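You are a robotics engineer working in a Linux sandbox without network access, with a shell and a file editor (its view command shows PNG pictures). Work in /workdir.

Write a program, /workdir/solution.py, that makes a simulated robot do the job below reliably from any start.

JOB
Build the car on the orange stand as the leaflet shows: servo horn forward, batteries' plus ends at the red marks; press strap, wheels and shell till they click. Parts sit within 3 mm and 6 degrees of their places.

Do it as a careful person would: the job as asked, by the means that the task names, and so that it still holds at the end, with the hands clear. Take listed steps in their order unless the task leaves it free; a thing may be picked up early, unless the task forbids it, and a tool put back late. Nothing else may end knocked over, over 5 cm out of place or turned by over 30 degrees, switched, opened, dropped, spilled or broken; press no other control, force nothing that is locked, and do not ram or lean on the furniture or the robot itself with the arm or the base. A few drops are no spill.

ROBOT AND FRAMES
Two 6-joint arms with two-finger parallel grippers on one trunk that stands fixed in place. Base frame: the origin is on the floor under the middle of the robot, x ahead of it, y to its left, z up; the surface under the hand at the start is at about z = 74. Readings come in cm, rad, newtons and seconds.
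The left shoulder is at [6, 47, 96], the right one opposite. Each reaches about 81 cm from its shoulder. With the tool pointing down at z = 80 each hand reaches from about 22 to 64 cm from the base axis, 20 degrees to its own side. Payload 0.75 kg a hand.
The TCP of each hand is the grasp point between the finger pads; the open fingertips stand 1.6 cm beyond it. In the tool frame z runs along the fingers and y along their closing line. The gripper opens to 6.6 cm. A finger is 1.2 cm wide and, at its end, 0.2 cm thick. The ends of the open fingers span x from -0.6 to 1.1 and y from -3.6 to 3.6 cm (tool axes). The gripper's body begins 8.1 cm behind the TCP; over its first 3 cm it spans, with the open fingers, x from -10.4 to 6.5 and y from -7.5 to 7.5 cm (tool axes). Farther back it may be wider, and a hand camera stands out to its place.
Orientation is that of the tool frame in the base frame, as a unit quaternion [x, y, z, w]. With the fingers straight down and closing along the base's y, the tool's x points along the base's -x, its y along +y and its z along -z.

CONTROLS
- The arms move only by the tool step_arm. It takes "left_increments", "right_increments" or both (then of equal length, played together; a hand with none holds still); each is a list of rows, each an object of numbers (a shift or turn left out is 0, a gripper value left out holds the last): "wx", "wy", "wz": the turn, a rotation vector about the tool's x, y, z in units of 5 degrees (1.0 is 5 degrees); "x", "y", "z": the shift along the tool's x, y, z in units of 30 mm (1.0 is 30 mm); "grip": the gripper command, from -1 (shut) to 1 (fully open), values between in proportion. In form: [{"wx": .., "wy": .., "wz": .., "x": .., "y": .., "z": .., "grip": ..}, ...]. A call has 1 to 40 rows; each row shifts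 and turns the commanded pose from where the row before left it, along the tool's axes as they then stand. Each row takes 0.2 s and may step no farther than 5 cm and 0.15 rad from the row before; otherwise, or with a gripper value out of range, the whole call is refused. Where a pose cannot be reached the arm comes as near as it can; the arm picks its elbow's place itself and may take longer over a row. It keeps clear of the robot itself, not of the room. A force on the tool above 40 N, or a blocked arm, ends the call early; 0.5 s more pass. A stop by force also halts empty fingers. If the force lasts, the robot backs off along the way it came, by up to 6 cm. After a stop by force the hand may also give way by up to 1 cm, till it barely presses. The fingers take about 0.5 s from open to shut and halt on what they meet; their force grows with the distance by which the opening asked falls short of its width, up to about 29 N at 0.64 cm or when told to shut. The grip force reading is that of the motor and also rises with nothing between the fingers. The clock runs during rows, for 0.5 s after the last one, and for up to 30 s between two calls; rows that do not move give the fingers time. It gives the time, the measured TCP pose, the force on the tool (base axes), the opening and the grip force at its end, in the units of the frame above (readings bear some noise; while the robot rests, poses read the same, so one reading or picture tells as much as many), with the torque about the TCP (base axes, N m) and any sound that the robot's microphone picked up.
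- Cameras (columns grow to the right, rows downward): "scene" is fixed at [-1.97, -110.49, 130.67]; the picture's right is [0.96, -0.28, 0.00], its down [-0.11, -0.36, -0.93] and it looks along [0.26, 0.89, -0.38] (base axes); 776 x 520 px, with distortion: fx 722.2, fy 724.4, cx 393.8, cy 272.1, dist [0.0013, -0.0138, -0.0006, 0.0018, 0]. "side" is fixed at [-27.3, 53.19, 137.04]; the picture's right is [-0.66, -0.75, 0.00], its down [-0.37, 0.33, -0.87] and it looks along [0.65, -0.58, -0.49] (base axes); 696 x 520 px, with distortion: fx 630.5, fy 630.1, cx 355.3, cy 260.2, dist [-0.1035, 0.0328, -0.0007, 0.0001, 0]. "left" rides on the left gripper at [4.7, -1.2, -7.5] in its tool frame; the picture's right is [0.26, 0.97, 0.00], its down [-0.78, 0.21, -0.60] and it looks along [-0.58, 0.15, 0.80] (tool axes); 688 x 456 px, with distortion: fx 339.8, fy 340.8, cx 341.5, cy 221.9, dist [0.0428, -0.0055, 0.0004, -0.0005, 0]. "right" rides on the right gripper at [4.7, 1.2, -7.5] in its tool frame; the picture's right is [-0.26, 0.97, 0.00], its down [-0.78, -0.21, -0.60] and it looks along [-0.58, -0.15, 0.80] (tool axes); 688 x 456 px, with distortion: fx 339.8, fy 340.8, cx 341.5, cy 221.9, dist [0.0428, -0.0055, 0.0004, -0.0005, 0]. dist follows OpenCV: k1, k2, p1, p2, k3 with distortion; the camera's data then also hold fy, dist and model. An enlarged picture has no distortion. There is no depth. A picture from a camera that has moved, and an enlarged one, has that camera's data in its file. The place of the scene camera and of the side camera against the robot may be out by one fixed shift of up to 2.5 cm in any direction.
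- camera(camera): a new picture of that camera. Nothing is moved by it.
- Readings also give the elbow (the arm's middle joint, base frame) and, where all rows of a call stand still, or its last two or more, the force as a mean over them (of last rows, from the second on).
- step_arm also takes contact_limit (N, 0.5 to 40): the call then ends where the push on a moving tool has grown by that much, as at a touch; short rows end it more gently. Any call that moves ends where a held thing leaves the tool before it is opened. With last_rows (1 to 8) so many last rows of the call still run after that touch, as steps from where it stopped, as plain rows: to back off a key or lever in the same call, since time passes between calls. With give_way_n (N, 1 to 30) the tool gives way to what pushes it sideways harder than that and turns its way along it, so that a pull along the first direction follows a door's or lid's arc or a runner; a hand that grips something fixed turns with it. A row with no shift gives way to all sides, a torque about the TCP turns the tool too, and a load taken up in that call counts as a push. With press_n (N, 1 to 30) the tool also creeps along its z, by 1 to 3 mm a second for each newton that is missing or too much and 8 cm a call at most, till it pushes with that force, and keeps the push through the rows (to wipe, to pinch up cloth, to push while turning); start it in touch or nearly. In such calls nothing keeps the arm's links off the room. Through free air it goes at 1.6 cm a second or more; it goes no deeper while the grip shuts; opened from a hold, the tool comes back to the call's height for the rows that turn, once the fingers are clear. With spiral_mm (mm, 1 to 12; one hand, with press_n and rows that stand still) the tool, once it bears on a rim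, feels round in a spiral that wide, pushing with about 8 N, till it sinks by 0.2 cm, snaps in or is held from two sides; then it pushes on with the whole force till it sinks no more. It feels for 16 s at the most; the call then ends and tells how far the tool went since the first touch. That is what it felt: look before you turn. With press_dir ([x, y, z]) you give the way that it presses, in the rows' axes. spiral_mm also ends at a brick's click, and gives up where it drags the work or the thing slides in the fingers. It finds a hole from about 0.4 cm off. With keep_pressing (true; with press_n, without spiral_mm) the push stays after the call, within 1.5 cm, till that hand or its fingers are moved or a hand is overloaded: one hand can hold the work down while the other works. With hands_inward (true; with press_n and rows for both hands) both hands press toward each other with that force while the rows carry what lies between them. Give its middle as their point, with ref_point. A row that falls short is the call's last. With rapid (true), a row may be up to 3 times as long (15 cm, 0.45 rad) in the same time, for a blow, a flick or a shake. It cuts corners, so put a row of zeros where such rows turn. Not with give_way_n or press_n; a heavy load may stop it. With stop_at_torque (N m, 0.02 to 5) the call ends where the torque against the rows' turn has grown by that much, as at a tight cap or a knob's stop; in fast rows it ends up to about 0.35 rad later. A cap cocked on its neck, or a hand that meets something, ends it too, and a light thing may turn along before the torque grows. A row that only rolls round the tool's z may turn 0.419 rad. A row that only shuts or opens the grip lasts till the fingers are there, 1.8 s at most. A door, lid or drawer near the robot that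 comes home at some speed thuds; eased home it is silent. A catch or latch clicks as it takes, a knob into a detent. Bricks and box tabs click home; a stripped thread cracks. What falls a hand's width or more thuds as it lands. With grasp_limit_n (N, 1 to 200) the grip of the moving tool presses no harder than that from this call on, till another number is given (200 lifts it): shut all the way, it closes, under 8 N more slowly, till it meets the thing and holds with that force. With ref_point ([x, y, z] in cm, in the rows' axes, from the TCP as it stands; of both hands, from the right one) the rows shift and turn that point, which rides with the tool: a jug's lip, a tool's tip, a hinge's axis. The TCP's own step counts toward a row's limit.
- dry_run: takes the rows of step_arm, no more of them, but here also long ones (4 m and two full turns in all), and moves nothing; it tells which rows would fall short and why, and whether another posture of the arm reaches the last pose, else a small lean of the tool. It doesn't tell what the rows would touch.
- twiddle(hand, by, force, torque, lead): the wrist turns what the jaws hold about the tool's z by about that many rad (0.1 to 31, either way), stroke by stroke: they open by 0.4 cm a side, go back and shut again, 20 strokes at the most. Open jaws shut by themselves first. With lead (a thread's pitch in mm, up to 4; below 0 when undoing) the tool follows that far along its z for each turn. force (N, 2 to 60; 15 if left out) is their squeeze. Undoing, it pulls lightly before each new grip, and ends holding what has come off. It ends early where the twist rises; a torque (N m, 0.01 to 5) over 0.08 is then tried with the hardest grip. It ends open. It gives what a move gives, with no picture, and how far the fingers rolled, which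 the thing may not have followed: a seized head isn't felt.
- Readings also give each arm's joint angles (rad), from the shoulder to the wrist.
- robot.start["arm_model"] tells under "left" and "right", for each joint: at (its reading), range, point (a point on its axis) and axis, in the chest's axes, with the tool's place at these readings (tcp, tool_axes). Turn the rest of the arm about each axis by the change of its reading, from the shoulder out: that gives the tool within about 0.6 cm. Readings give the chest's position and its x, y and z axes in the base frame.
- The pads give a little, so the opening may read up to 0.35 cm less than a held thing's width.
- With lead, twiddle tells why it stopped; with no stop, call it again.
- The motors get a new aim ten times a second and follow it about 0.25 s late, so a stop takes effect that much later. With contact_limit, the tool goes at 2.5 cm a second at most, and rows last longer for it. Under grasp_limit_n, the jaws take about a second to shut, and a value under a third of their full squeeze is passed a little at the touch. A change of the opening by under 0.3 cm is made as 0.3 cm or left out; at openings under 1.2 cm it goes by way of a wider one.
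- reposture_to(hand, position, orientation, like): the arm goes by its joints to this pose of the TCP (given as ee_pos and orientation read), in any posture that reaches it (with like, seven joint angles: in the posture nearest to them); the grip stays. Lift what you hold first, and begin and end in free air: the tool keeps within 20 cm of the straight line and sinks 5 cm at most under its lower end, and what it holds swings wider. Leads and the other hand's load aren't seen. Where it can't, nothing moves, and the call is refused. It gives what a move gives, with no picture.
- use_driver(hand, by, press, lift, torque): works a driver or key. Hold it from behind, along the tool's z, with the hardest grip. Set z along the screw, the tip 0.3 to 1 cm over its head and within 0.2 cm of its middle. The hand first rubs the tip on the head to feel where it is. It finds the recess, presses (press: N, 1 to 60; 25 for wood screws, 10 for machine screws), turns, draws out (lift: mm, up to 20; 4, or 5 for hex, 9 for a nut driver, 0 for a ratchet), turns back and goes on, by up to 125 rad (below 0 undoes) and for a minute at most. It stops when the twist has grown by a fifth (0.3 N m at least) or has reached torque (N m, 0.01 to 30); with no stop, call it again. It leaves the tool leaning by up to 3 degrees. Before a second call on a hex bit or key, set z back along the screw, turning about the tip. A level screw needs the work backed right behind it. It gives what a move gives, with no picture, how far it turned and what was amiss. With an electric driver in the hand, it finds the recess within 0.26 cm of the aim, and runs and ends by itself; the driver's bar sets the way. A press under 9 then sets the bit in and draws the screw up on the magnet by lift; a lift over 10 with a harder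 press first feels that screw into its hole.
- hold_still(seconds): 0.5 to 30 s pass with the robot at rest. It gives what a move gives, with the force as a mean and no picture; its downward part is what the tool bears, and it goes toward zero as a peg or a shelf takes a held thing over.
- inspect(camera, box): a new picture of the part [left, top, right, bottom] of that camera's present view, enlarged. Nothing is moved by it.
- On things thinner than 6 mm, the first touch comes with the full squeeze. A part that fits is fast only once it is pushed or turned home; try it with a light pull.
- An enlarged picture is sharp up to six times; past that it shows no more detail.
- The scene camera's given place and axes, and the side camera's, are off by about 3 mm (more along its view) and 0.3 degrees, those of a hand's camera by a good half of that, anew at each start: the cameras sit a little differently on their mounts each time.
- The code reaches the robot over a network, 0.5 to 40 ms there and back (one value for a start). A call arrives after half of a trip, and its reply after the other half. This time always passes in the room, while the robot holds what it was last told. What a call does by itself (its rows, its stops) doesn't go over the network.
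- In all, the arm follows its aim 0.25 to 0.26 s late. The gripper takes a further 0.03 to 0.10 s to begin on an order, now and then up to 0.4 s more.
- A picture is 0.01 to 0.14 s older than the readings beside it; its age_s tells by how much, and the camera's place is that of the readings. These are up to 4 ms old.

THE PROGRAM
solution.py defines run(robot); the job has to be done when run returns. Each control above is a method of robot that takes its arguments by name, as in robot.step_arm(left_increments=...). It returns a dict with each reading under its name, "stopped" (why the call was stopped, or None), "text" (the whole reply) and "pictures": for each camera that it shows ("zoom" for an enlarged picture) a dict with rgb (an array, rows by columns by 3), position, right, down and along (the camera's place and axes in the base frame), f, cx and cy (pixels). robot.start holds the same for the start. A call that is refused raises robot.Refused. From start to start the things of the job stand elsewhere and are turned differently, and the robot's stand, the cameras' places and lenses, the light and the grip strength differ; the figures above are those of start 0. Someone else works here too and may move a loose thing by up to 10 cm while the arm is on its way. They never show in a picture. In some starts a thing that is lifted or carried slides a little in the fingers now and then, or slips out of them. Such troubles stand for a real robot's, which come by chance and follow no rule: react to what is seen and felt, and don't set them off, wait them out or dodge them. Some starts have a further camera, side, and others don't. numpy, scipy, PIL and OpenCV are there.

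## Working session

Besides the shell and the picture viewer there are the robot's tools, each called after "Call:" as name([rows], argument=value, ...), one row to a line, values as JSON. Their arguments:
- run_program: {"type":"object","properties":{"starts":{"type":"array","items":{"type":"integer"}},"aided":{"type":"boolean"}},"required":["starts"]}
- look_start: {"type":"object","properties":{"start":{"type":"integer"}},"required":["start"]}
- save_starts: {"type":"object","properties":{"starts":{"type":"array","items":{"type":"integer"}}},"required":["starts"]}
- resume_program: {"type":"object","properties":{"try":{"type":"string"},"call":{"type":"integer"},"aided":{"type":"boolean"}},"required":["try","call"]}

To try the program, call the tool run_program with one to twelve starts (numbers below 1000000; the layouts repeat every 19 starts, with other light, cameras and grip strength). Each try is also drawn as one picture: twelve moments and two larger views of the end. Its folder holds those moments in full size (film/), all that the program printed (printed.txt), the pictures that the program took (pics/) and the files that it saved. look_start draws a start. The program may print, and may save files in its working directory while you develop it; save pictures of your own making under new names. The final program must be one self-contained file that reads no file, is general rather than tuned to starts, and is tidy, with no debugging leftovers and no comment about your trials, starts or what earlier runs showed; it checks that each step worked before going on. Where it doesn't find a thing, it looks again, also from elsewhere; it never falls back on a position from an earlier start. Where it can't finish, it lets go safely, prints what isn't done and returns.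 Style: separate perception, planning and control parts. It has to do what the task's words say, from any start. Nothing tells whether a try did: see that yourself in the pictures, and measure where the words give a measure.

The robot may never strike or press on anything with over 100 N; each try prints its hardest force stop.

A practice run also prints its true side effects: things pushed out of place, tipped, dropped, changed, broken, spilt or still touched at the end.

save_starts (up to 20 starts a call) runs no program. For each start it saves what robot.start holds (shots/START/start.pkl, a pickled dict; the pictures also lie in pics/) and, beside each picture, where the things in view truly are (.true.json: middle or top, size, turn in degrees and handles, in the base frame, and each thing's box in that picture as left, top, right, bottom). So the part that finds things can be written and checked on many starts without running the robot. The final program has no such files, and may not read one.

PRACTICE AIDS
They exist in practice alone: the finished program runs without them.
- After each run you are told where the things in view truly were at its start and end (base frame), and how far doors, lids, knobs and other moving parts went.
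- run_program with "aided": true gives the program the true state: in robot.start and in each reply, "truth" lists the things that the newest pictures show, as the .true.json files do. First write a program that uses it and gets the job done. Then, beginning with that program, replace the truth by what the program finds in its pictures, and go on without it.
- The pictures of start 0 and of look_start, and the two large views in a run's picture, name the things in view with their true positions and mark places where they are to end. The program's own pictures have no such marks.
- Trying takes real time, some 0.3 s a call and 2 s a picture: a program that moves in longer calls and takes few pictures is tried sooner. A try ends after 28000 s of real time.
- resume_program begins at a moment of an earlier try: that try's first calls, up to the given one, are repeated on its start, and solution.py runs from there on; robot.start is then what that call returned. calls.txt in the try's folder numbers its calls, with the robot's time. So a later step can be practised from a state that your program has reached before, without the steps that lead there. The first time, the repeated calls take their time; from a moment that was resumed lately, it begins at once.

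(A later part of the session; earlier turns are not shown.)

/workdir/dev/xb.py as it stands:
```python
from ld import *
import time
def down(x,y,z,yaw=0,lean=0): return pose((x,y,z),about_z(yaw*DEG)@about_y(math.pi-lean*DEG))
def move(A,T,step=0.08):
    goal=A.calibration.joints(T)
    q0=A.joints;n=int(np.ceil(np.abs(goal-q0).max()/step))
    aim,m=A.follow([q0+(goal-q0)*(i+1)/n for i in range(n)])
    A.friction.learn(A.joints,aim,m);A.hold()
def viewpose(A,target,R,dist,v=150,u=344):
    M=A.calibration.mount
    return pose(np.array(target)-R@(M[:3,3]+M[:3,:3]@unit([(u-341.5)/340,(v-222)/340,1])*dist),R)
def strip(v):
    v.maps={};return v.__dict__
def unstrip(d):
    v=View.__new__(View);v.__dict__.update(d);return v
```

```bash
cd /workdir; cat src/50_arm.py src/60_job.py
```

```text
# ======================================================================================
# Control: one arm
# ======================================================================================

STILL = {"x": 0.0}


def grip_row(width):
    return {"grip": float(np.clip(2 * width / FULL_OPENING - 1, -1, 1))}


class Setback(Exception):
    """Something did not go as planned; the step can be tried again."""


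class Interrupted(Setback):
    """A move ended early."""


class Friction:
    """Each joint rests within a band round its aim; the band's middle and width are learnt as it moves."""
    PRIOR = DEG * np.array([[0, 0, 0.13, 0], [0, 1.7, 0.5, 0.85], [0, 0.35, 0.15, 0.22],
                            [0, 0, 0.12, 0], [0, 0, 0.12, 0], [0, 0, 0.12, 0]])
    SPREADS = DEG * np.array([[0.02, 0.01, 0.1, 0.01], [0.3, 0.6, 0.2, 0.4], [0.15, 0.25, 0.1, 0.15],
                              [0.05, 0.1, 0.1, 0.05], [0.05, 0.1, 0.1, 0.05], [0.02, 0.01, 0.1, 0.01]])

    def __init__(self, linkage):
        self.linkage = linkage
        self.values = self.PRIOR.copy()
        self.covariances = np.array([np.diag(s ** 2) for s in self.SPREADS])

    def terms(self, joints, drive):
        loads = self.linkage.loads(joints)
        return np.c_[np.ones(6), loads, -drive, -drive * np.abs(loads)]

    def aim(self, joints, drive):
        """The aim that leaves the joints here when they move with this sign (0 holds them)."""
        return joints - (self.terms(joints, drive) * self.values).sum(1)

    def learn(self, joints, aim, moved):
        drive = np.sign(moved)
        surprise = self.aim(joints, drive) - aim
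        for joint, terms in enumerate(self.terms(joints, drive)):
            if abs(moved[joint]) > 0.3 * DEG and abs(surprise[joint]) < 1.5 * DEG:
                spread = self.covariances[joint] @ terms
                gain = spread / (terms @ spread + (0.2 * DEG) ** 2)
                self.values[joint] += gain * surprise[joint]
                self.covariances[joint] += np.diag(0.001 * self.SPREADS[joint] ** 2) - np.outer(gain, spread)


class Arm:
    LEAST_SLIP = DEG * np.array([0, 0.35, 0.35, 0.6, 0.7, 0.5])
    STIFFNESS = np.array([75, 200, 200, 12, 35, 10])

    def __init__(self, robot, side):
        start = robot.start
        self.robot, self.side = robot, side
        self.sign = 1 if side == "left" else -1
        chest = pose(start["chest position"], Rotation.from_matrix(np.transpose(start["chest axes"])).as_matrix())
        self.linkage = Linkage(start["arm_model"][side], chest)
        self.friction = Friction(self.linkage)
        self.heard = ""
        self.read(start)
        self.aim = self.reading
        seat = inverse(self.reading) @ View(start["pictures"][side]).stated
        self.calibration = Calibration(self.linkage, seat, inverse(FINGERTIPS) @ seat)

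    def read(self, reply):
        self.reply = reply
        self.reading = pose(reply[self.side + "_ee_pos"], Rotation.from_quat(reply[self.side + "_orientation"]).as_matrix())
        self.joints = self.linkage.joints(self.reading)
        self.opening = reply[self.side + "_grip_width"]

    @property
    def tool(self):
        return self.calibration.tool(self.joints)

    def rows_to(self, aim, pace=3.0):
        """Rows that take the commanded pose to this aim, at `pace` cm a row at most. They are rounded as the robot
        rounds them, so that the commanded pose stays known."""
        start, rows = self.aim, []
        step = difference(self.linkage.tool(aim), start)
        count = max(1, math.ceil(max(np.linalg.norm(step[:3]) / pace, np.linalg.norm(step[3:]) / min(0.14, 0.1 * pace))))
        for k in range(count):
            local = inverse(self.aim) @ nudged(start, step * (k + 1) / count)
            shift, twist = local[:3, 3].round(2), turn_vector(local[:3, :3]).round(4)
            rows.append(dict(zip(("x", "y", "z", "wx", "wy", "wz"), np.r_[shift / 3, twist / (5 * DEG)].tolist())))
            self.aim = self.aim @ pose(shift, turn(twist))
        return rows

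    def play(self, rows, **options):
        for first in range(0, len(rows), 40):
            self.read(self.robot.step_arm(**{self.side + "_increments": rows[first:first + 40]}, **options))
            self.heard += str(self.reply.get("heard", ""))
            TRACE.append((self.side, rows[first:first + 40], options, {k: v for k, v in self.reply.items() if k not in ("pictures", "truth")}, self.aim, self.tool))  #D
            if self.reply["stopped"]:
                self.aim = self.reading
                raise Interrupted(self.reply["stopped"])

    def follow(self, path, pace=2.5, opening=None):
        """Moves through a list of postures, leading each joint by its friction, and rests at the last."""
        rows, last = [], self.joints
        for joints in path:
            moved, last = joints - last, joints
            aim = self.friction.aim(joints, np.clip(moved / (0.1 * DEG), -1, 1))
            rows += self.rows_to(aim, pace)
        if rows:
            if opening is not None:
                rows[0].update(grip_row(opening))
            self.play(rows + [STILL] * 3 + self.rows_to(self.friction.aim(last, np.zeros(6))))
            self.friction.learn(self.joints, aim, moved)

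    def hold(self):
        self.play(self.rows_to(self.friction.aim(self.joints, np.zeros(6))))

    def sync(self):
        """Sets the aim outright, which is needed wherever the robot may have changed it."""
        self.aim = self.linkage.tool(self.friction.aim(self.joints, np.zeros(6)))
        self.read(self.robot.reposture_to(hand=self.side, position=self.aim[:3, 3].tolist(),
                                          orientation=Rotation.from_matrix(self.aim[:3, :3]).as_quat().tolist()))

    def stroke(self, goal, pace=0.35):
        """A short straight move. Joints slip in jerks, so those with little to do stay stuck and the rest make up for them."""
        joints = self.calibration.joints(goal)
        if joints is None:
            raise Setback("the hand cannot reach")
        weights = np.r_[[1 / 0.02] * 3, [1 / (0.6 * DEG)] * 3]
        motion = self.calibration.motion(joints) * weights[:, None]
        stuck = np.abs(joints - self.joints) < self.LEAST_SLIP
        left_out = motion[:, stuck] @ (joints - self.joints)[stuck]
        joints[stuck] = self.joints[stuck]
        joints[~stuck] += np.linalg.lstsq(motion[:, ~stuck], left_out, rcond=None)[0]
        drive = np.clip((joints - self.joints) / (0.03 * DEG), -1, 1)
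        self.play(self.rows_to(self.friction.aim(self.joints, drive)) + self.rows_to(self.friction.aim(joints, drive), pace) + [STILL] * 2)
        return difference(goal, self.tool)[:3]

    def push(self, force):
        """Bears on what the tool touches with this force, by aiming each joint beyond it."""
        torques = self.calibration.motion(self.joints)[:3].T @ force / 100
        slide = self.calibration.joints(shifted(self.tool, 0.01 * unit(force))) - self.joints
        drive = np.clip(slide / (0.002 * DEG), -1, 1)
        self.play(self.rows_to(self.friction.aim(self.joints, drive) + torques / self.STIFFNESS, 1.0) + [STILL] * 3)

    def set_opening(self, width, **options):
        self.play([grip_row(width)], **options)

    def look(self, *spots):
        """The hand camera's picture, then an enlarged one of each set of world points."""
        joints = self.joints
        views = [View(self.robot.camera(camera=self.side)["pictures"][self.side], self.calibration.camera(joints))]
        seen = camera_from_grid(views[0], views[0].frame)
        if seen is not None:
            expected = self.calibration.expected(joints, seen)
            seen[:2, 3] = expected + wrap(seen[:2, 3] - expected, GRID)
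            self.calibration.learn(joints, seen)
            views[0].frame = seen
        views[0].mat = mat_colour(views[0])
        views[0].hand = [(Shape(finger_solids(self.opening), -0.08), views[0].frame @ inverse(self.calibration.mount))]
        return views + [self.zoom(views[0], points) for points in spots]

    def zoom(self, wide, points):
        view = View(self.robot.inspect(camera=self.side, box=wide.box_round(points))["pictures"]["zoom"], wide.frame)
        view.mat, view.hand = wide.mat, wide.hand
        return view


# ======================================================================================
# Control: the job
# ======================================================================================

def pointing_down(position, yaw=0.0, lean=0.0):
    return pose(position, about_z(yaw) @ about_y(math.pi - lean))


class Workshop:
    """Both arms with what they know of the table. One arm works while the other is parked."""

    def __init__(self, robot):
        self.arms = self.right, self.left = Arm(robot, "right"), Arm(robot, "left")
        self.scene = Scene()
        self.active = None

    # ---- moving

    def use(self, arm):
        if self.active is not arm:
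            if self.active is not None:
                self.park(self.active)
                arm.read(self.active.reply)
            self.active = arm
            arm.sync()

    def park(self, arm):
        self.travel(arm, pointing_down((30, arm.sign * 46, 97)))

    def travel(self, arm, goal, load=None, opening=None):
        """Goes to a tool pose round everything known; `load` is the part in the hand."""
        self.use(arm)
        points = hand_points(max(arm.opening, opening or 0))
        if load is not None:
            points = np.vstack([points, carry(load.held, load.kind.shape.corners[::3])])
        path = route(arm, arm.tool, goal, points, self.scene.obstacles(load))
        if path is None:
            raise Setback("there is no clear way for the hand")
        arm.follow(path, opening=opening)

    def vantage(self, arm, spot, distances=(28, 32, 24)):
        """A tool pose from which the camera sees the spot ahead of the fingers; None if the arm has none."""
        sight = arm.calibration.mount @ np.r_[unit((0, -0.4, 1)), 0]
        options = []
        for distance, lean, yaw in itertools.product(distances, (0, 12, 24, 36, 48), (0, -25, -50, 25)):
            tool = pointing_down(spot, arm.sign * yaw * DEG, lean * DEG)
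            tool = tool @ pose(-arm.calibration.mount[:3, 3] - distance * sight[:3])
            options.append((strain(arm, tool) + abs(yaw) / 25 + abs(distance - distances[0]) / 4, tool))
        for cost, tool in sorted(options, key=lambda option: option[0]):
            if cost < np.inf and tool[2, 3] > 86 and room(carry(tool, hand_points(FULL_OPENING)), 3.0, self.scene.obstacles()) > 0:
                return tool
        return None

    def look_at(self, arm, spot, *details):
        tool = self.vantage(arm, np.asarray(spot, float))
        if tool is None:
            return None
        self.travel(arm, tool, opening=FULL_OPENING)
        return arm.look(*details)

    # ---- getting to know the table

    def survey(self):
        for arm in self.arms:
            arm.sync()
        for arm in self.arms:
            arm.look()
            arm.follow(between(arm.joints, arm.calibration.joints(pointing_down((33, arm.sign * 34, 98)))))
            self.measure_fingers(arm)
        self.active = self.left
        views = self.find_stand(self.right) + self.find_stand(self.left)
        self.scene.fixtures.append((LEAFLET, find_leaflet(views, self.scene.stand)))
        print("leaflet", (inverse(self.scene.stand) @ self.scene.fixtures[-1][1])[:2, 3], round(yaw_of(self.scene.fixtures[-1][1]) / DEG, 1))  #D
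        for view in views[::-1]:
            self.scene.note_racks(view)
        self.search([step.kind for step in STEPS])

    def measure_fingers(self, arm):
        tips = [carry(arm.tool, list(itertools.product((-1.4, 1.1), sided(side, 3, 4.2), (-1.8, 0.4)))) for side in (-1, 1)]
        zooms = arm.look(*tips)[1:]
        for view in zooms:
            view.frame, view.hand = arm.calibration.mount, []
        mount, score = find_fingers(zooms, arm.opening)
        print("fingers", arm.side, difference(mount, arm.calibration.mount)[:3], round(score, 2))  #D
        if score > 0.5:
            arm.calibration.mount = mount

    def find_stand(self, arm):
        """Finds the stand, or, if the other arm has, makes this arm's count of the grid agree with it."""
        views, scene = [], self.scene
        known = scene.stand
        spot = None if known is None else known[:3, 3]
        for y in (-12, -25, 0, 12, 25):
            if spot is None:
                self.travel(arm, pointing_down((34, y - 4, 98), lean=8 * DEG))
                views += arm.look()
                spot = next(iter(blobs(views[-1], "orange", TABLE_Z + 0.5, (6, 200), [])), None)
        for offset in ((-2, 5), (-2, 12), (-5, 0), (1, 8), (-5, 16)):
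            if spot is None:
                break
            scene.fixtures.append((LEAFLET_ZONE, pose((*spot[:2], TABLE_Z))))
            new = self.look_at(arm, (spot[0] + offset[0], spot[1] + arm.sign * offset[1], TABLE_Z + 3))
            scene.fixtures.pop()
            if new is None:
                continue
            views += new
            spots = blobs(new[0], "orange", TABLE_Z + 0.5, (3, 200), [])
            if not spots:
                continue
            spot = np.mean([s for s in spots if np.linalg.norm(s - spots[0]) < 12], axis=0)
            seen = recognise(new, STAND, np.r_[spot[:2], TABLE_Z], [pose(CHASSIS_HEIGHT * Z)], [], finalists=4)
            zoom = arm.zoom(new[0], carry(seen.frame, STAND.corners))
            seen = Sighting([zoom], STAND, seen.frame, stiffness((1, 1, 0.03), (0.1 * DEG, 0.1 * DEG, 3 * DEG)), [], 0.2)
            print("stand", arm.side, seen.frame[:3, 3], round(yaw_of(seen.frame) / DEG, 1), "%.2f %.2f %.2f" % (seen.edges, seen.colours, seen.visible))  #D
            if seen.edges > 0.55 and seen.colours > 0.5 and seen.visible > 0.5:
                if known is None:
                    scene.stand = seen.frame
                else:
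                    shift = GRID * np.round((known - seen.frame)[:3, 3] / GRID)
                    arm.calibration.origin += shift
                    for view in views:
                        view.frame, view.hand = shifted(view.frame, shift), [(s, shifted(f, shift)) for s, f in view.hand]
                return views
        raise Setback("the stand is not to be seen")

    def identify(self, arm, wide, kind, spot, part=None):
        """Takes a close look at a spot; returns the pose of the part there, or None if it is no such part."""
        floor = self.scene.floor(spot)
        zoom = arm.zoom(wide, np.r_[spot[:2], floor[2] + 1] + 1.5 * kind.shape.radius * np.vstack([np.eye(3), -np.eye(3)]) * (1, 1, 0.5))
        obstacles = self.scene.obstacles(part)
        if part is not None and part.cradled:
            seen = Sighting([zoom], kind.shape, part.frame, stiffness((0.1, 0.1, 0.03), 1.5 * DEG), obstacles, 0.2)
        else:
            seen = recognise([zoom], kind.shape, floor, kind.rests[:1], obstacles)
            if seen.merit < 1.3 and len(kind.rests) > 1:
                seen = max(seen, recognise([zoom], kind.shape, floor, kind.rests[1:], obstacles, finalists=5), key=lambda s: s.merit)
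        print("   see", kind.name, seen.frame[:3, 3], round(yaw_of(seen.frame) / DEG), round(seen.frame[2, 2], 1), "%.2f %.2f %.2f" % (seen.edges, seen.colours, seen.visible))  #D
        KEEP.append(("identify", kind.name, zoom, seen.frame, spot))  #D
        if seen.edges < 0.55 or seen.colours < 0.3 or seen.visible < 0.6:
            return None
        return spokes_up_front(zoom, seen.frame) if kind is WHEELS else seen.frame

    def notice(self, arm, wide, kinds):
        """Adds to the scene the parts of these kinds that a view shows."""
        self.scene.note_racks(wide)
        for kind in (SHELLS, STRAPS, SERVOS, MOTORS, BATTERIES) + (WHEELS,) * (len(self.scene.racks) == 3):
            for spot in self.scene.spots(wide, kind)[:6] if kind in kinds and self.scene.missing(kind) else []:
                if self.scene.missing(kind) and not hidden(wide, spot[None], [(p.kind.shape, p.frame) for p in self.scene.parts], 0.3)[0]:
                    frame = self.identify(arm, wide, kind, spot)
                    if frame is not None:
                        self.scene.parts.append(Part(kind, frame))

    def search(self, kinds):
        """Looks over the table, from place to place, until all parts of these kinds are found."""
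        for place in ((-4, 14), (4, 30), (-4, -16), (3, -12), (-12, -4), (-12, 22), (8, 14), (8, 40), (-4, -32), (-10, 38), (10, -30)):
            if not any(self.scene.missing(kind) for kind in kinds):
                return
            spot = carry(self.scene.stand, (*place, -CHASSIS_HEIGHT))
            arm = self.left if spot[1] > -3 else self.right
            views = self.look_at(arm, spot)
            if views is not None:
                self.notice(arm, views[0], kinds)


    # ---- taking a part

    def check_source(self, move):
        """Looks at the part from just above it. True if it lies near enough to where the move expects it."""
        arm, part, scene = move.arm, move.part, self.scene
        wide = arm.look()[0]
        frame = self.identify(arm, wide, part.kind, carry(part.frame, part.kind.shape.middle), part)
        if frame is None:
            scene.parts.remove(part)
            self.notice(arm, wide, [part.kind])
            return False
        part.frame = frame
        source = min(frame @ part.kind.twins, key=lambda twin: np.linalg.norm(difference(twin, move.source)[3:]))
        change = difference(source, move.source)
        move.source = source
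        return np.linalg.norm(change[:3]) < 1.0 and np.linalg.norm(change[3:]) < 12 * DEG

    def pick(self, move):
        arm, part, grip = move.arm, move.part, move.grip
        self.travel(arm, move.source @ grip.frame @ pose(-3.5 * Z), opening=FULL_OPENING)
        if not self.check_source(move):
            raise Setback(f"the {part.kind.name} is not where it was")
        tool, obstacles = move.source @ grip.frame, self.scene.obstacles(part)
        spare = next((s for s in (1.8, 1.3) if hand_room(tool, grip.width + s + 0.2, obstacles) > 0), 0.8)
        above = tool @ pose(-2.5 * Z)
        self.slide(arm, above, opening=grip.width + spare)
        miss = self.settle(arm, tool, -tool[:3, 2], 0.1)
        arm.set_opening(0)
        print("  grasp", miss[:3], "opening", arm.opening, grip.width, arm.reply[arm.side + "_gripper_force"])  #D
        if not -0.45 < arm.opening - grip.width < 0.2:
            arm.set_opening(grip.width + spare)
            self.slide(arm, tool @ pose(-3.5 * Z))
            raise Setback(f"the fingers missed the {part.kind.name}")
        offset = difference(inverse(arm.tool) @ move.source, inverse(grip.frame)) * (1, 0, 1, 0, 1, 0)
        part.held = nudged(inverse(grip.frame), offset)
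        self.slide(arm, raised_pose(arm, arm.tool, 2.2))

    def settle(self, arm, goal, back, tolerance):
        """Strokes to a free pose, first short of it, each time allowing for how far the last stroke missed."""
        offset = arm.stroke(shifted(goal, 1.2 * back))
        for k in range(6):
            miss = arm.stroke(shifted(goal, offset)) - offset
            print("    settle", miss, offset) if VERBOSE else 0  #D
            if np.abs(miss).max() < tolerance or k == 5:
                break
            offset += 0.7 * miss
            arm.stroke(shifted(goal, 1.2 * back + offset), 1.0)
        arm.hold()
        return miss

    def slide(self, arm, goal, pace=1.0, opening=None):
        path = straight(arm, arm.tool, goal)
        if path is None:
            raise Setback("the hand cannot reach")
        arm.follow(path, pace, opening)

    # ---- putting it down

    def check_hold(self, arm, part, wide):
        """Measures how the part lies in the hand."""
        tool = wide.frame @ inverse(arm.calibration.mount)
        frame = tool @ part.held
        zoom = arm.zoom(wide, carry(frame, 1.5 * part.kind.shape.corners))
        prior = stiffness((0.2, 0.04, 0.1), np.array([1, 8, 1.5]) * DEG, tool[:3, :3])
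        seen = Sighting([zoom], part.kind.shape, frame, prior, [], 0.3)
        KEEP.append(("hold", part.kind.name, zoom, seen.frame, frame))  #D
        change = difference(inverse(tool) @ seen.frame, part.held)
        print("  hold", change[:3], change[3:] / DEG, "%.2f %.2f %.2f" % (seen.edges, seen.colours, seen.visible))  #D
        part.held = inverse(tool) @ seen.frame
        part.frame = seen.frame
        return zoom

    def stand_as_seen(self, views):
        """The stand's pose by this arm's present view, which cancels the error in the camera's place."""
        scene = self.scene
        prior = stiffness((0.15, 0.15, 0.03), np.array([0.05, 0.05, 0.3]) * DEG)
        frame, score = fit_shape(views, STAND, scene.stand, prior, [(p.kind.shape, p.frame) for p in scene.parts], 0.15)
        print("  stand", difference(frame, scene.stand)[:3], round(yaw_of(frame) / DEG, 2), round(score, 2))  #D
        return frame if score > 0.4 else scene.stand

    def set_down(self, move):
        arm, part = move.arm, move.part
        tool = move.target @ inverse(part.held)
        self.travel(arm, raised_pose(arm, tool, 2.0), part)
        self.check_hold(arm, part, arm.look()[0])
        tool = move.target @ inverse(part.held)
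        self.settle(arm, tool, Z, 0.2)
        part.frame = arm.tool @ part.held
        arm.set_opening(move.grip.width + 0.8)
        self.slide(arm, arm.tool @ pose(-3.0 * Z))

    def bring(self, move):
        """Carries the part to just short of its seat; returns the tool's pose for the seat."""
        arm, part, step = move.arm, move.part, move.step
        entry = self.scene.stand[:3, :3] @ step.entry
        place = inverse(self.scene.stand) @ move.target
        hover = shifted(move.target @ inverse(part.held), (part.kind.lead + 0.45) * entry)
        self.travel(arm, raised_pose(arm, hover, 1.5), part)
        self.slide(arm, hover)
        wide = arm.look()[0]
        zoom = self.check_hold(arm, part, wide)
        return self.stand_as_seen([wide, zoom]) @ place @ inverse(part.held), entry

    def insert(self, arm, goal, entry, lead):
        """Pecks at the seat until the part is in its mouth. Each peck allows for how far aside the last one ended."""
        above = shifted(goal, (lead + 1.1) * entry)
        arm.stroke(above, 1.0)
        offset = arm.stroke(shifted(goal, (lead + 0.1) * entry))
        print("    rehearsal", offset)  #D
        for k in range(10):
            arm.stroke(shifted(above, offset), 1.0)
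            miss = arm.stroke(shifted(goal, offset + max(0, lead - 0.7) * entry)) - offset + min(0, 0.7 - lead) * entry
            left = -miss @ entry
            print("    peck left %.2f" % left, miss + left * entry, difference(goal, arm.tool)[3:] / DEG, arm.heard)  #D
            if left < lead - 0.4:
                break
            offset += 0.6 * (miss + left * entry)
        return left
```

```bash
cd /workdir; cat dev/x1.py dev/ld.py dev/k.py dev/tr.py; ls dev
```

```text
from xb import *
import traceback,ld
ld.VERBOSE=True
def dump(W):
    pickle.dump(([(k[0],k[1],{**k[2].__dict__,'maps':{},'hand':[f for s,f in k[2].hand]},*k[3:]) for k in KEEP],TRACE,W.scene.stand),open('keep.pkl','wb'))
def run(robot):
    W=Workshop(robot);t=time.time()
    try:
        W.survey()
        for step in STEPS:
            for k in range(3):
                m=plan_move(W.scene,step,W.arms,W.active);print('##',step.title,m.arm.side,m.step is not None,m.target[:3,3],round(time.time()-t),'call',len(TRACE))
                try: W.pick(m)
                except Setback as e: print(e);continue
                if m.step is None: W.set_down(m);continue
                a=m.arm;goal,entry=W.bring(m)
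                a.heard='';left=W.insert(a,goal,entry,step.kind.lead)
                a.heard=''
                try:
                    for F in ((3,6,9,12,15,18,22,26,30) if step.kind.clicks else (3,)):
                        a.push(-F*entry);print('    push',F,difference(goal,a.tool)[:3],a.reply[a.side+'_force'],a.heard)
                        if a.heard: break
                    a.hold()
                except Interrupted as e: print('INT',e);a.sync()
                print('  left',difference(goal,a.tool)[:3],a.opening)
                a.set_opening(m.grip.width+(1.2 if step.kind is SHELLS else 0.35))
                try: W.slide(a,raised_pose(a,a.tool,3),opening=None)
                except Interrupted as e: print('INT',e);a.sync()
                a.set_opening(6.6)
                m.part.frame=W.scene.stand@step.seat;m.part.step=step
                v=a.look(carry(m.part.frame,1.5*step.kind.shape.corners))
                s=Sighting(v[1:],step.kind.shape,m.part.frame,stiffness(.2,5*DEG),W.scene.obstacles(m.part),.3);print('  seated',difference(s.frame,m.part.frame)/np.r_[1,1,1,DEG,DEG,DEG],round(s.edges,2),round(s.colours,2))
                KEEP.append(('seat',step.kind.name,v[1],s.frame))
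                break
    except Exception: traceback.print_exc(file=sys.stdout)
    dump(W)
    print(('.'*99+'\n')*0,'time',round(time.time()-t),W.active.reply['t'],'missing',[k.name for k in {s.kind for s in STEPS} if W.scene.missing(k)])
import glob,pickle,sys
_src=''.join(open(f).read() for f in sorted(glob.glob('/workdir/src/*.py')))
open('/tmp/sol_cur.py','w').write(_src)
exec(compile(_src,'/tmp/sol_cur.py','exec'))
np.set_printoptions(suppress=True,linewidth=220,precision=2)
from calib import *
from xb import unstrip
SH=dict(motor=MOTOR,strap=STRAP,servo=SERVO,battery=BATTERY,wheel=WHEEL,shell=SHELL)
def load(run):
    K,T,S=pickle.load(open(glob.glob(f'/workdir/runs/{run}*/keep.pkl')[0],'rb'));out=[]
    for k in K:
        v=unstrip(k[2]);v.hand=[];out.append((k[0],k[1],v,*k[3:]))
    return out,T,S
if __name__=='__main__':
    K,T,S=load(sys.argv[1]);sel=eval('K['+sys.argv[2]+']') if ':' in sys.argv[2] else [k for k in K if k[0] in sys.argv[2] and (len(sys.argv)<4 or k[1] in sys.argv[3])]
    ims=[]
    for k in sel:
        im=draw(k[2],[(SH[k[1]],k[3])],gain=1.3);cv2.putText(im,f'{[id(x) for x in K].index(id(k))} {k[0]} {k[1]}',(5,25),0,0.9,(0,255,255),2);ims.append(im)
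    c=2 if len(ims)<=4 else 3 if len(ims)<=9 else 4
    tile(ims,c,sc={2:.9,3:.7,4:.55}[c])
from k import *
K,T,S=load(sys.argv[1]);a,b=int(sys.argv[2]),int(sys.argv[3])
Si=inverse(S)
for i in range(a,min(b,len(T))):
    side,rows,opt,r,aim,tool=T[i]
    L=Si@tool
    rd=pose(r[side+'_ee_pos'],Rotation.from_quat(r[side+'_orientation']).as_matrix())
    print(i,side[0],len(rows),'t%.0f'%r['t'],L[:3,3].round(2),'z',L[:3,2].round(2),'aim-rd',(difference(aim,rd)/np.r_[1,1,1,DEG,DEG,DEG]).round(1),'F',r[side+'_force'],r[side+'_grip_width'],opt or '',r.get('heard',''),(r['stopped'] or '')[:0])
__pycache__
ax.py
base.py
c_chassis.py
c_fing.py
c_parts.py
c_parts2.py
calib.py
chassis.pkl
em.py
fingers.pkl
grid0.py
hy.py
hy2.py
k.py
kp.py
ld.py
lst.py
m_left.png
m_right.png
m_scene.png
mont.py
o1.py
o10.py
o2.py
o3.py
o4.py
o5.py
o6.py
o7.py
o8.py
o9.py
ortho.py
p1.py
p_motor.png
p_servo.png
p_shell.png
p_strap.png
parts3.pkl
s.png
s2.png
sheet.py
show.py
survey3.pkl
sysid.py
sysid2.py
t1.py
t2.py
t3.py
t4.py
t5.py
t6.py
tr.py
x1.py
x2.py
xb.py
```

```bash
cd /workdir; ls runs/022_start17; cat runs/022_start17/printed.txt | cut -c1-170 | head -230
```

```text
calls.txt
film
film.png
keep.pkl
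pics
printed.txt
solution.py
fingers right [-0.12  0.17 -0.41] 0.93
fingers left [-0.04 -0.06 -0.04] 0.99
stand right [37.29  1.03 79.25] -0.0 0.89 0.69 0.53
stand left [37.17 -0.94 79.25] -0.1 0.88 0.72 0.73
leaflet [ 9.67 -2.67] 2.4
   rack (12, 60) [28.01 17.97] 0 1.00 0.89 0.68
   rack (40, 130) [ 41.99 -19.99] 0 1.00 0.43 0.89
   see shell [33.46 36.12 74.  ] 148 1.0 0.94 0.59 0.74
   see strap [31.04 11.16 74.64] -11 1.0 0.98 0.88 1.00
   see servo [39.89 19.45 74.85] -55 1.0 0.87 0.70 1.00
   rack (12, 60) [ 28.01 -16.01] 0 1.00 0.89 0.58
   see battery [ 42.09 -21.99  74.92] 0 1.0 0.78 0.70 1.00
   see battery [ 42.1  -13.61  74.92] 0 1.0 0.86 0.68 1.00
   see battery [ 42.11 -17.82  74.92] 0 1.0 0.78 0.68 1.00
   see battery [ 41.24 -26.18  74.92] -179 1.0 0.90 0.81 0.60
   see motor [38.24  0.18 75.  ] -179 0.7 0.40 0.25 0.03
   see motor [23.12  7.6  74.77] 159 1.0 0.81 0.65 1.00
## motor left True [40.33  1.03 80.02] 39 call 15
   see motor [23.13  7.61 74.77] 159 1.0 0.78 0.71 1.00
    settle [ 0.06 -0.03  0.01] [ 0.02 -0.08  0.06]
  grasp [ 0.06 -0.03  0.01] opening 1.87 2.0 32.7
  hold [-0.11  0.01  0.01] [-0.33 -1.42  0.01] 0.75 0.88 0.92
  stand [-0.11  0.01  0.01] -0.0 0.88
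    rehearsal [ 0.18 -0.03  0.03]
    peck left 0.22 [-0.07  0.14  0.  ] [ 0.29 -0.32 -0.26] 
    push 3 [-0.07  0.11 -0.2 ] [10.3, -14.7, 12.2] 
  left [-0.08  0.1  -0.21] 1.87
  seated [-0.06 -0.    0.14 -2.4   4.34  1.86] 0.73 0.87
## motor strap left True [40.4   1.03 80.3 ] 58 call 35
   see strap [31.05 11.12 74.63] 169 1.0 0.98 0.89 1.00
    settle [-0.05 -0.07 -0.23] [ 0.03 -0.    0.18]
    settle [-0.06  0.08 -0.  ] [-0.   -0.05  0.02]
  grasp [-0.06  0.08 -0.  ] opening 2.37 2.43 32.7
  hold [ 0.   -0.   -0.02] [ 0.28 -1.07 -0.07] 0.81 0.96 0.85
  stand [-0.12 -0.03 -0.02] 0.07 0.84
    rehearsal [ 0.03 -0.   -0.1 ]
    peck left 0.30 [-0.03  0.02  0.  ] [-0.42  0.24  0.73] 
    push 3 [-0.02 -0.01 -0.25] [-13.3, 19.2, 6.2] 
    push 6 [ 0.02 -0.03 -0.24] [-11.3, 17.2, 8.5] 
    push 9 [-0.02  0.02 -0.12] [16.3, -21.4, 14.8] snap
  left [-0.    0.01 -0.14] 2.37
  seated [-0.12 -0.04  0.11 -0.66 -0.86 -0.2 ] 0.95 0.88
## steering servo left True [32.62  1.03 80.1 ] 77 call 58
   see servo [39.87 19.38 74.85] -55 1.0 0.79 0.83 1.00
    settle [ 0.03 -0.05  0.12] [ 0.07 -0.05  0.08]
    settle [-0.05  0.06  0.08] [ 0.1  -0.08  0.16]
  grasp [-0.05  0.06  0.08] opening 1.48 1.58 33.1
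  hold [-0.1   0.    0.22] [ 0.46 -0.35  0.04] 0.87 0.89 0.75
  stand [-0.08 -0.01  0.01] -0.08 0.87
    rehearsal [ 0.09 -0.03 -0.07]
    peck left -0.03 [-0.03 -0.02 -0.  ] [-0.17 -0.46 -0.02] 
    push 3 [-0.07  0.04  0.05] [0.3, -0.2, 7.6] 
  left [-0.06  0.01  0.02] 1.48
  seated [-0.03  0.01 -0.05  1.12 -0.44  0.24] 0.88 0.84
## battery in bay 1 right True [36.33 -1.03 80.02] 95 call 78
   see battery [ 42.09 -13.67  74.92] 0 1.0 0.92 0.70 1.00
    settle [0.13 0.06 0.26] [ 0.06  0.06 -0.04]
    settle [-0.14 -0.15 -0.24] [0.15 0.1  0.15]
    settle [-0.01  0.02  0.06] [ 0.05 -0.   -0.02]
  grasp [-0.01  0.02  0.06] opening 0.88 1.04 32.6
  hold [0.03 0.01 0.01] [-0.01  1.66  0.14] 0.89 0.07 0.31
  stand [-0.08 -0.06  0.01] -0.06 0.87
    rehearsal [0.03 0.08 0.04]
    peck left 0.39 [-0.05  0.01 -0.  ] [-0.06 -0.26  0.01] 
    push 3 [ 0.02  0.04 -0.02] [11.1, 17.9, 8.9] 
  left [ 0.04  0.04 -0.04] 0.88
  seated [-0.1  -0.09  0.21  0.11 -6.62 -0.14] 0.91 0.7
## battery in bay 3 right True [36.33  1.72 80.02] 119 call 102
   see battery [ 42.08 -26.22  74.92] 0 1.0 0.95 0.70 1.00
the battery is not where it was
## battery in bay 3 right True [36.33  1.72 80.02] 124 call 104
   see battery [ 42.09 -26.2   74.92] 0 1.0 0.84 0.75 1.00
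    settle [ 0.09 -0.05 -0.05] [0.06 0.19 0.03]
  grasp [ 0.09 -0.05 -0.05] opening 0.88 1.04 33.4
  hold [-0.02  0.02  0.06] [-0.04 -3.98  0.03] 0.92 0.57 0.31
  stand [-0.07 -0.03  0.02] 0.01 0.64
    rehearsal [ 0.01  0.05 -0.05]
    peck left 0.03 [ 0.01 -0.06 -0.  ] [-0.23 -0.39 -0.07] 
    push 3 [ 0.06 -0.01 -0.03] [-2.5, -5.7, 6.5] 
  left [ 0.06 -0.01 -0.01] 0.88
  seated [-0.12  0.02  0.08  0.16  0.53  0.67] 0.93 0.66
## battery in bay 2 right True [36.33  0.34 80.02] 140 call 124
   see battery [ 42.09 -17.86  74.92] 0 1.0 0.92 0.71 1.00
    settle [-0.13 -0.02 -0.06] [0.12 0.09 0.08]
    settle [-0.02  0.02 -0.12] [0.03 0.08 0.04]
    settle [-0.05 -0.1   0.06] [ 0.02  0.09 -0.05]
    settle [-0.07 -0.06 -0.02] [-0.02  0.01 -0.  ]
  grasp [-0.07 -0.06 -0.02] opening 0.88 1.04 33.5
  hold [ 0.08  0.   -0.04] [-0.01 -0.19  0.21] 0.82 0.14 0.30
  stand [-0.1  -0.02  0.01] 0.05 0.78
    rehearsal [0.08 0.2  0.33]
    peck left 0.32 [-0.02 -0.11 -0.  ] [ 0.17 -0.12  0.16] 
    push 3 [-0.05  0.01  0.11] [-2.7, -5.6, 6.2] 
  left [-0.06  0.02  0.1 ] 0.88
  seated [-0.1  -0.08  0.07 -0.06 -0.05  0.41] 0.94 0.59
## battery in bay 4 right True [36.33  3.09 80.02] 155 call 148
   see battery [ 42.08 -22.05  74.92] 0 1.0 0.99 0.77 1.00
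    settle [0.1  0.09 0.22] [ 0.09  0.06 -0.05]
    settle [-0.11 -0.19 -0.26] [0.15 0.12 0.1 ]
    settle [-0.08 -0.12 -0.02] [ 0.08 -0.01 -0.08]
    settle [0.16 0.21 0.11] [ 0.02 -0.1  -0.1 ]
    settle [-0.17 -0.09 -0.08] [ 0.13  0.05 -0.02]
    settle [ 0.03 -0.    0.03] [ 0.01 -0.01 -0.08]
  grasp [ 0.03 -0.    0.03] opening 0.88 1.04 32.8
  hold [-0.03 -0.01 -0.03] [ 0.01 -3.31  0.18] 0.98 0.48 0.30
  stand [-0.09 -0.02  0.01] 0.02 0.92
    rehearsal [0.14 0.04 0.03]
    peck left 0.16 [-0.06  0.   -0.  ] [ 0.11 -0.57  0.14] 
    push 3 [-0.05  0.02 -0.1 ] [-1.0, -1.3, 8.2] 
  left [-0.07 -0.02 -0.25] 0.88
  seated [-0.11 -0.07 -0.02  0.12  0.98  0.37] 0.87 0.75
## front left wheel right True [32.68 -1.97 80.03] 173 call 176
   see wheel [ 27.99 -13.7   75.63] -180 1.0 0.92 0.99 1.00
   spokes 1.4 4.2
    settle [0.11 0.18 0.2 ] [ 0.03  0.06 -0.06]
    settle [-0.14 -0.13 -0.  ] [0.11 0.19 0.08]
    settle [-0.07 -0.12 -0.2 ] [0.02 0.1  0.08]
    settle [ 0.1  -0.05  0.14] [-0.04  0.02 -0.06]
    settle [ 0.02  0.08 -0.11] [ 0.03 -0.02  0.04]
    settle [ 0.03 -0.03  0.02] [ 0.05  0.04 -0.04]
  grasp [ 0.03 -0.03  0.02] opening 2.39 2.48 33.5
  hold [-0.07 -0.01  0.05] [ 0.08 -1.36  0.14] 0.91 0.74 0.91
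  stand [-0.11 -0.   -0.05] 0.22 0.79
    rehearsal [-0.02  0.12  0.15]
    peck left 0.09 [-0.01  0.   -0.03] [-0.05 -0.5   0.12] 
    push 3 [0.01 0.03 0.04] [-7.7, -21.9, 2.8] 
    push 6 [-0.02 -0.11  0.02] [-4.6, -24.5, 8.7] snap
  left [-0.   -0.07  0.02] 2.39
  seated [-0.08 -0.02 -0.05 -0.15  0.06  0.14] 0.88 0.74
## rear left wheel right True [42.11 -1.97 80.04] 192 call 205
   see wheel [ 27.99 -18.3   75.62] 180 1.0 0.95 0.99 1.00
   spokes 1.38 4.1
    settle [-0.02  0.02  0.03] [-0.   -0.05 -0.16]
  grasp [-0.02  0.02  0.03] opening 2.39 2.48 32.6
  hold [-0.02 -0.    0.01] [ 0.03  0.71 -0.08] 0.99 0.63 0.91
  stand [-0.1   0.   -0.03] -0.12 0.82
    rehearsal [0.13 0.17 0.24]
    peck left 0.49 [-0.04  0.    0.01] [ 1.24 -0.25 -0.15] 
    peck left 0.65 [-0.37  0.    0.12] [ 1.14 -0.01  0.33] 
    peck left 0.14 [ 0.05  0.   -0.06] [0.6  0.08 0.14] 
    push 3 [ 0.02  0.08 -0.  ] [-16.6, -28.8, 4.6] 
    push 6 [ 0.   -0.05 -0.04] [-5.2, -23.9, 10.0] snap
  left [ 0.03 -0.01 -0.05] 2.39
  seated [-0.15  0.    0.07 -0.51  0.22  0.01] 0.86 0.93
## front right wheel left True [32.69  4.03 80.04] 210 call 228
   see wheel [28.01 15.72 75.63] 0 1.0 0.92 0.99 1.00
   spokes 1.42 4.0
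    settle [ 0.07 -0.16  0.08] [-0.    0.06 -0.04]
    settle [ 0.05 -0.24  0.06] [ 0.04 -0.06  0.02]
    settle [-0.11  0.14 -0.03] [ 0.08 -0.23  0.06]
    settle [0.05 0.01 0.06] [-0.   -0.13  0.03]
  grasp [0.05 0.01 0.06] opening 2.39 2.48 32.4
  hold [-0.04  0.01 -0.06] [-0.03  1.24 -0.47] 1.00 0.72 0.91
  stand [-0.07 -0.06 -0.06] -0.18 0.77
    rehearsal [ 0.02 -0.05  0.12]
    peck left 0.18 [ 0.07 -0.   -0.02] [-0.15 -0.09  0.05] 
    push 3 [ 0.05 -0.11 -0.05] [-6.1, 21.1, 3.7] 
    push 6 [ 0.05 -0.07 -0.03] [-1.4, 17.8, 9.5] 
INT stopped in row 4 (left hand): the force on the tool passed its limit at 40 N (the readings are from after the stop); the commanded pose is now the measured one
  left [ 0.04 -0.04 -0.07] 2.39
  seated [-0.08 -0.02 -0.03 -0.06 -0.67 -0.03] 0.8 0.73
## rear right wheel left True [42.11  4.03 80.05] 230 call 254
   see wheel [28.01 20.3  75.62] 0 1.0 0.93 0.99 1.00
   spokes 1.34 4.1
    settle [-0.01 -0.02 -0.07] [-0.04  0.03  0.09]
  grasp [-0.01 -0.02 -0.07] opening 2.39 2.48 33.0
  hold [ 0.    0.01 -0.06] [-0.07  0.8  -0.35] 0.97 0.71 0.91
  stand [-0.11 -0.06 -0.02] -0.01 0.71
    rehearsal [ 0.05 -0.06  0.04]
    peck left 0.52 [-0.09  0.    0.04] [-1.12 -0.25 -0.23] 
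    peck left 0.19 [ 0.06 -0.   -0.02] [-0.27  0.34  0.23] 
    push 3 [ 0.03 -0.1  -0.  ] [5.6, 0.5, 6.1] 
INT stopped in row 4 (left hand): the force on the tool passed its limit at 40 N (the readings are from after the stop); the commanded pose is now the measured one
  left [ 0.05 -0.   -0.05] 2.39
  seated [-0.1  -0.05  0.02  0.26  0.28  0.13] 0.83 0.8
## body shell left True [37.4   1.03 79.48] 247 call 274
   see shell [33.46 36.11 73.99] 148 1.0 0.90 0.78 0.65
    settle [0.01 0.03 0.05] [-0.08  0.07 -0.02]
  grasp [0.01 0.03 0.05] opening 4.45 4.63 32.2
  hold [-0.03  0.03  0.06] [-0.25  0.44 -0.09] 0.93 0.71 0.63
  stand [0. 0. 0.] -0.03 0.0
    rehearsal [ 0.01 -0.01 -0.04]
    peck left 0.09 [0.05 0.06 0.  ] [ 0.32 -0.17 -0.02] 
    push 3 [0.2  0.05 0.15] [-3.8, 5.5, 6.3] 
    push 6 [0.24 0.05 0.29] [12.0, -19.0, 14.6] snap
  left [0.24 0.05 0.28] 4.89
  seated [-0.22 -0.07 -0.24 -0.37 -0.85  0.03] 0.93 0.67
 time 263 673.5 missing []
```

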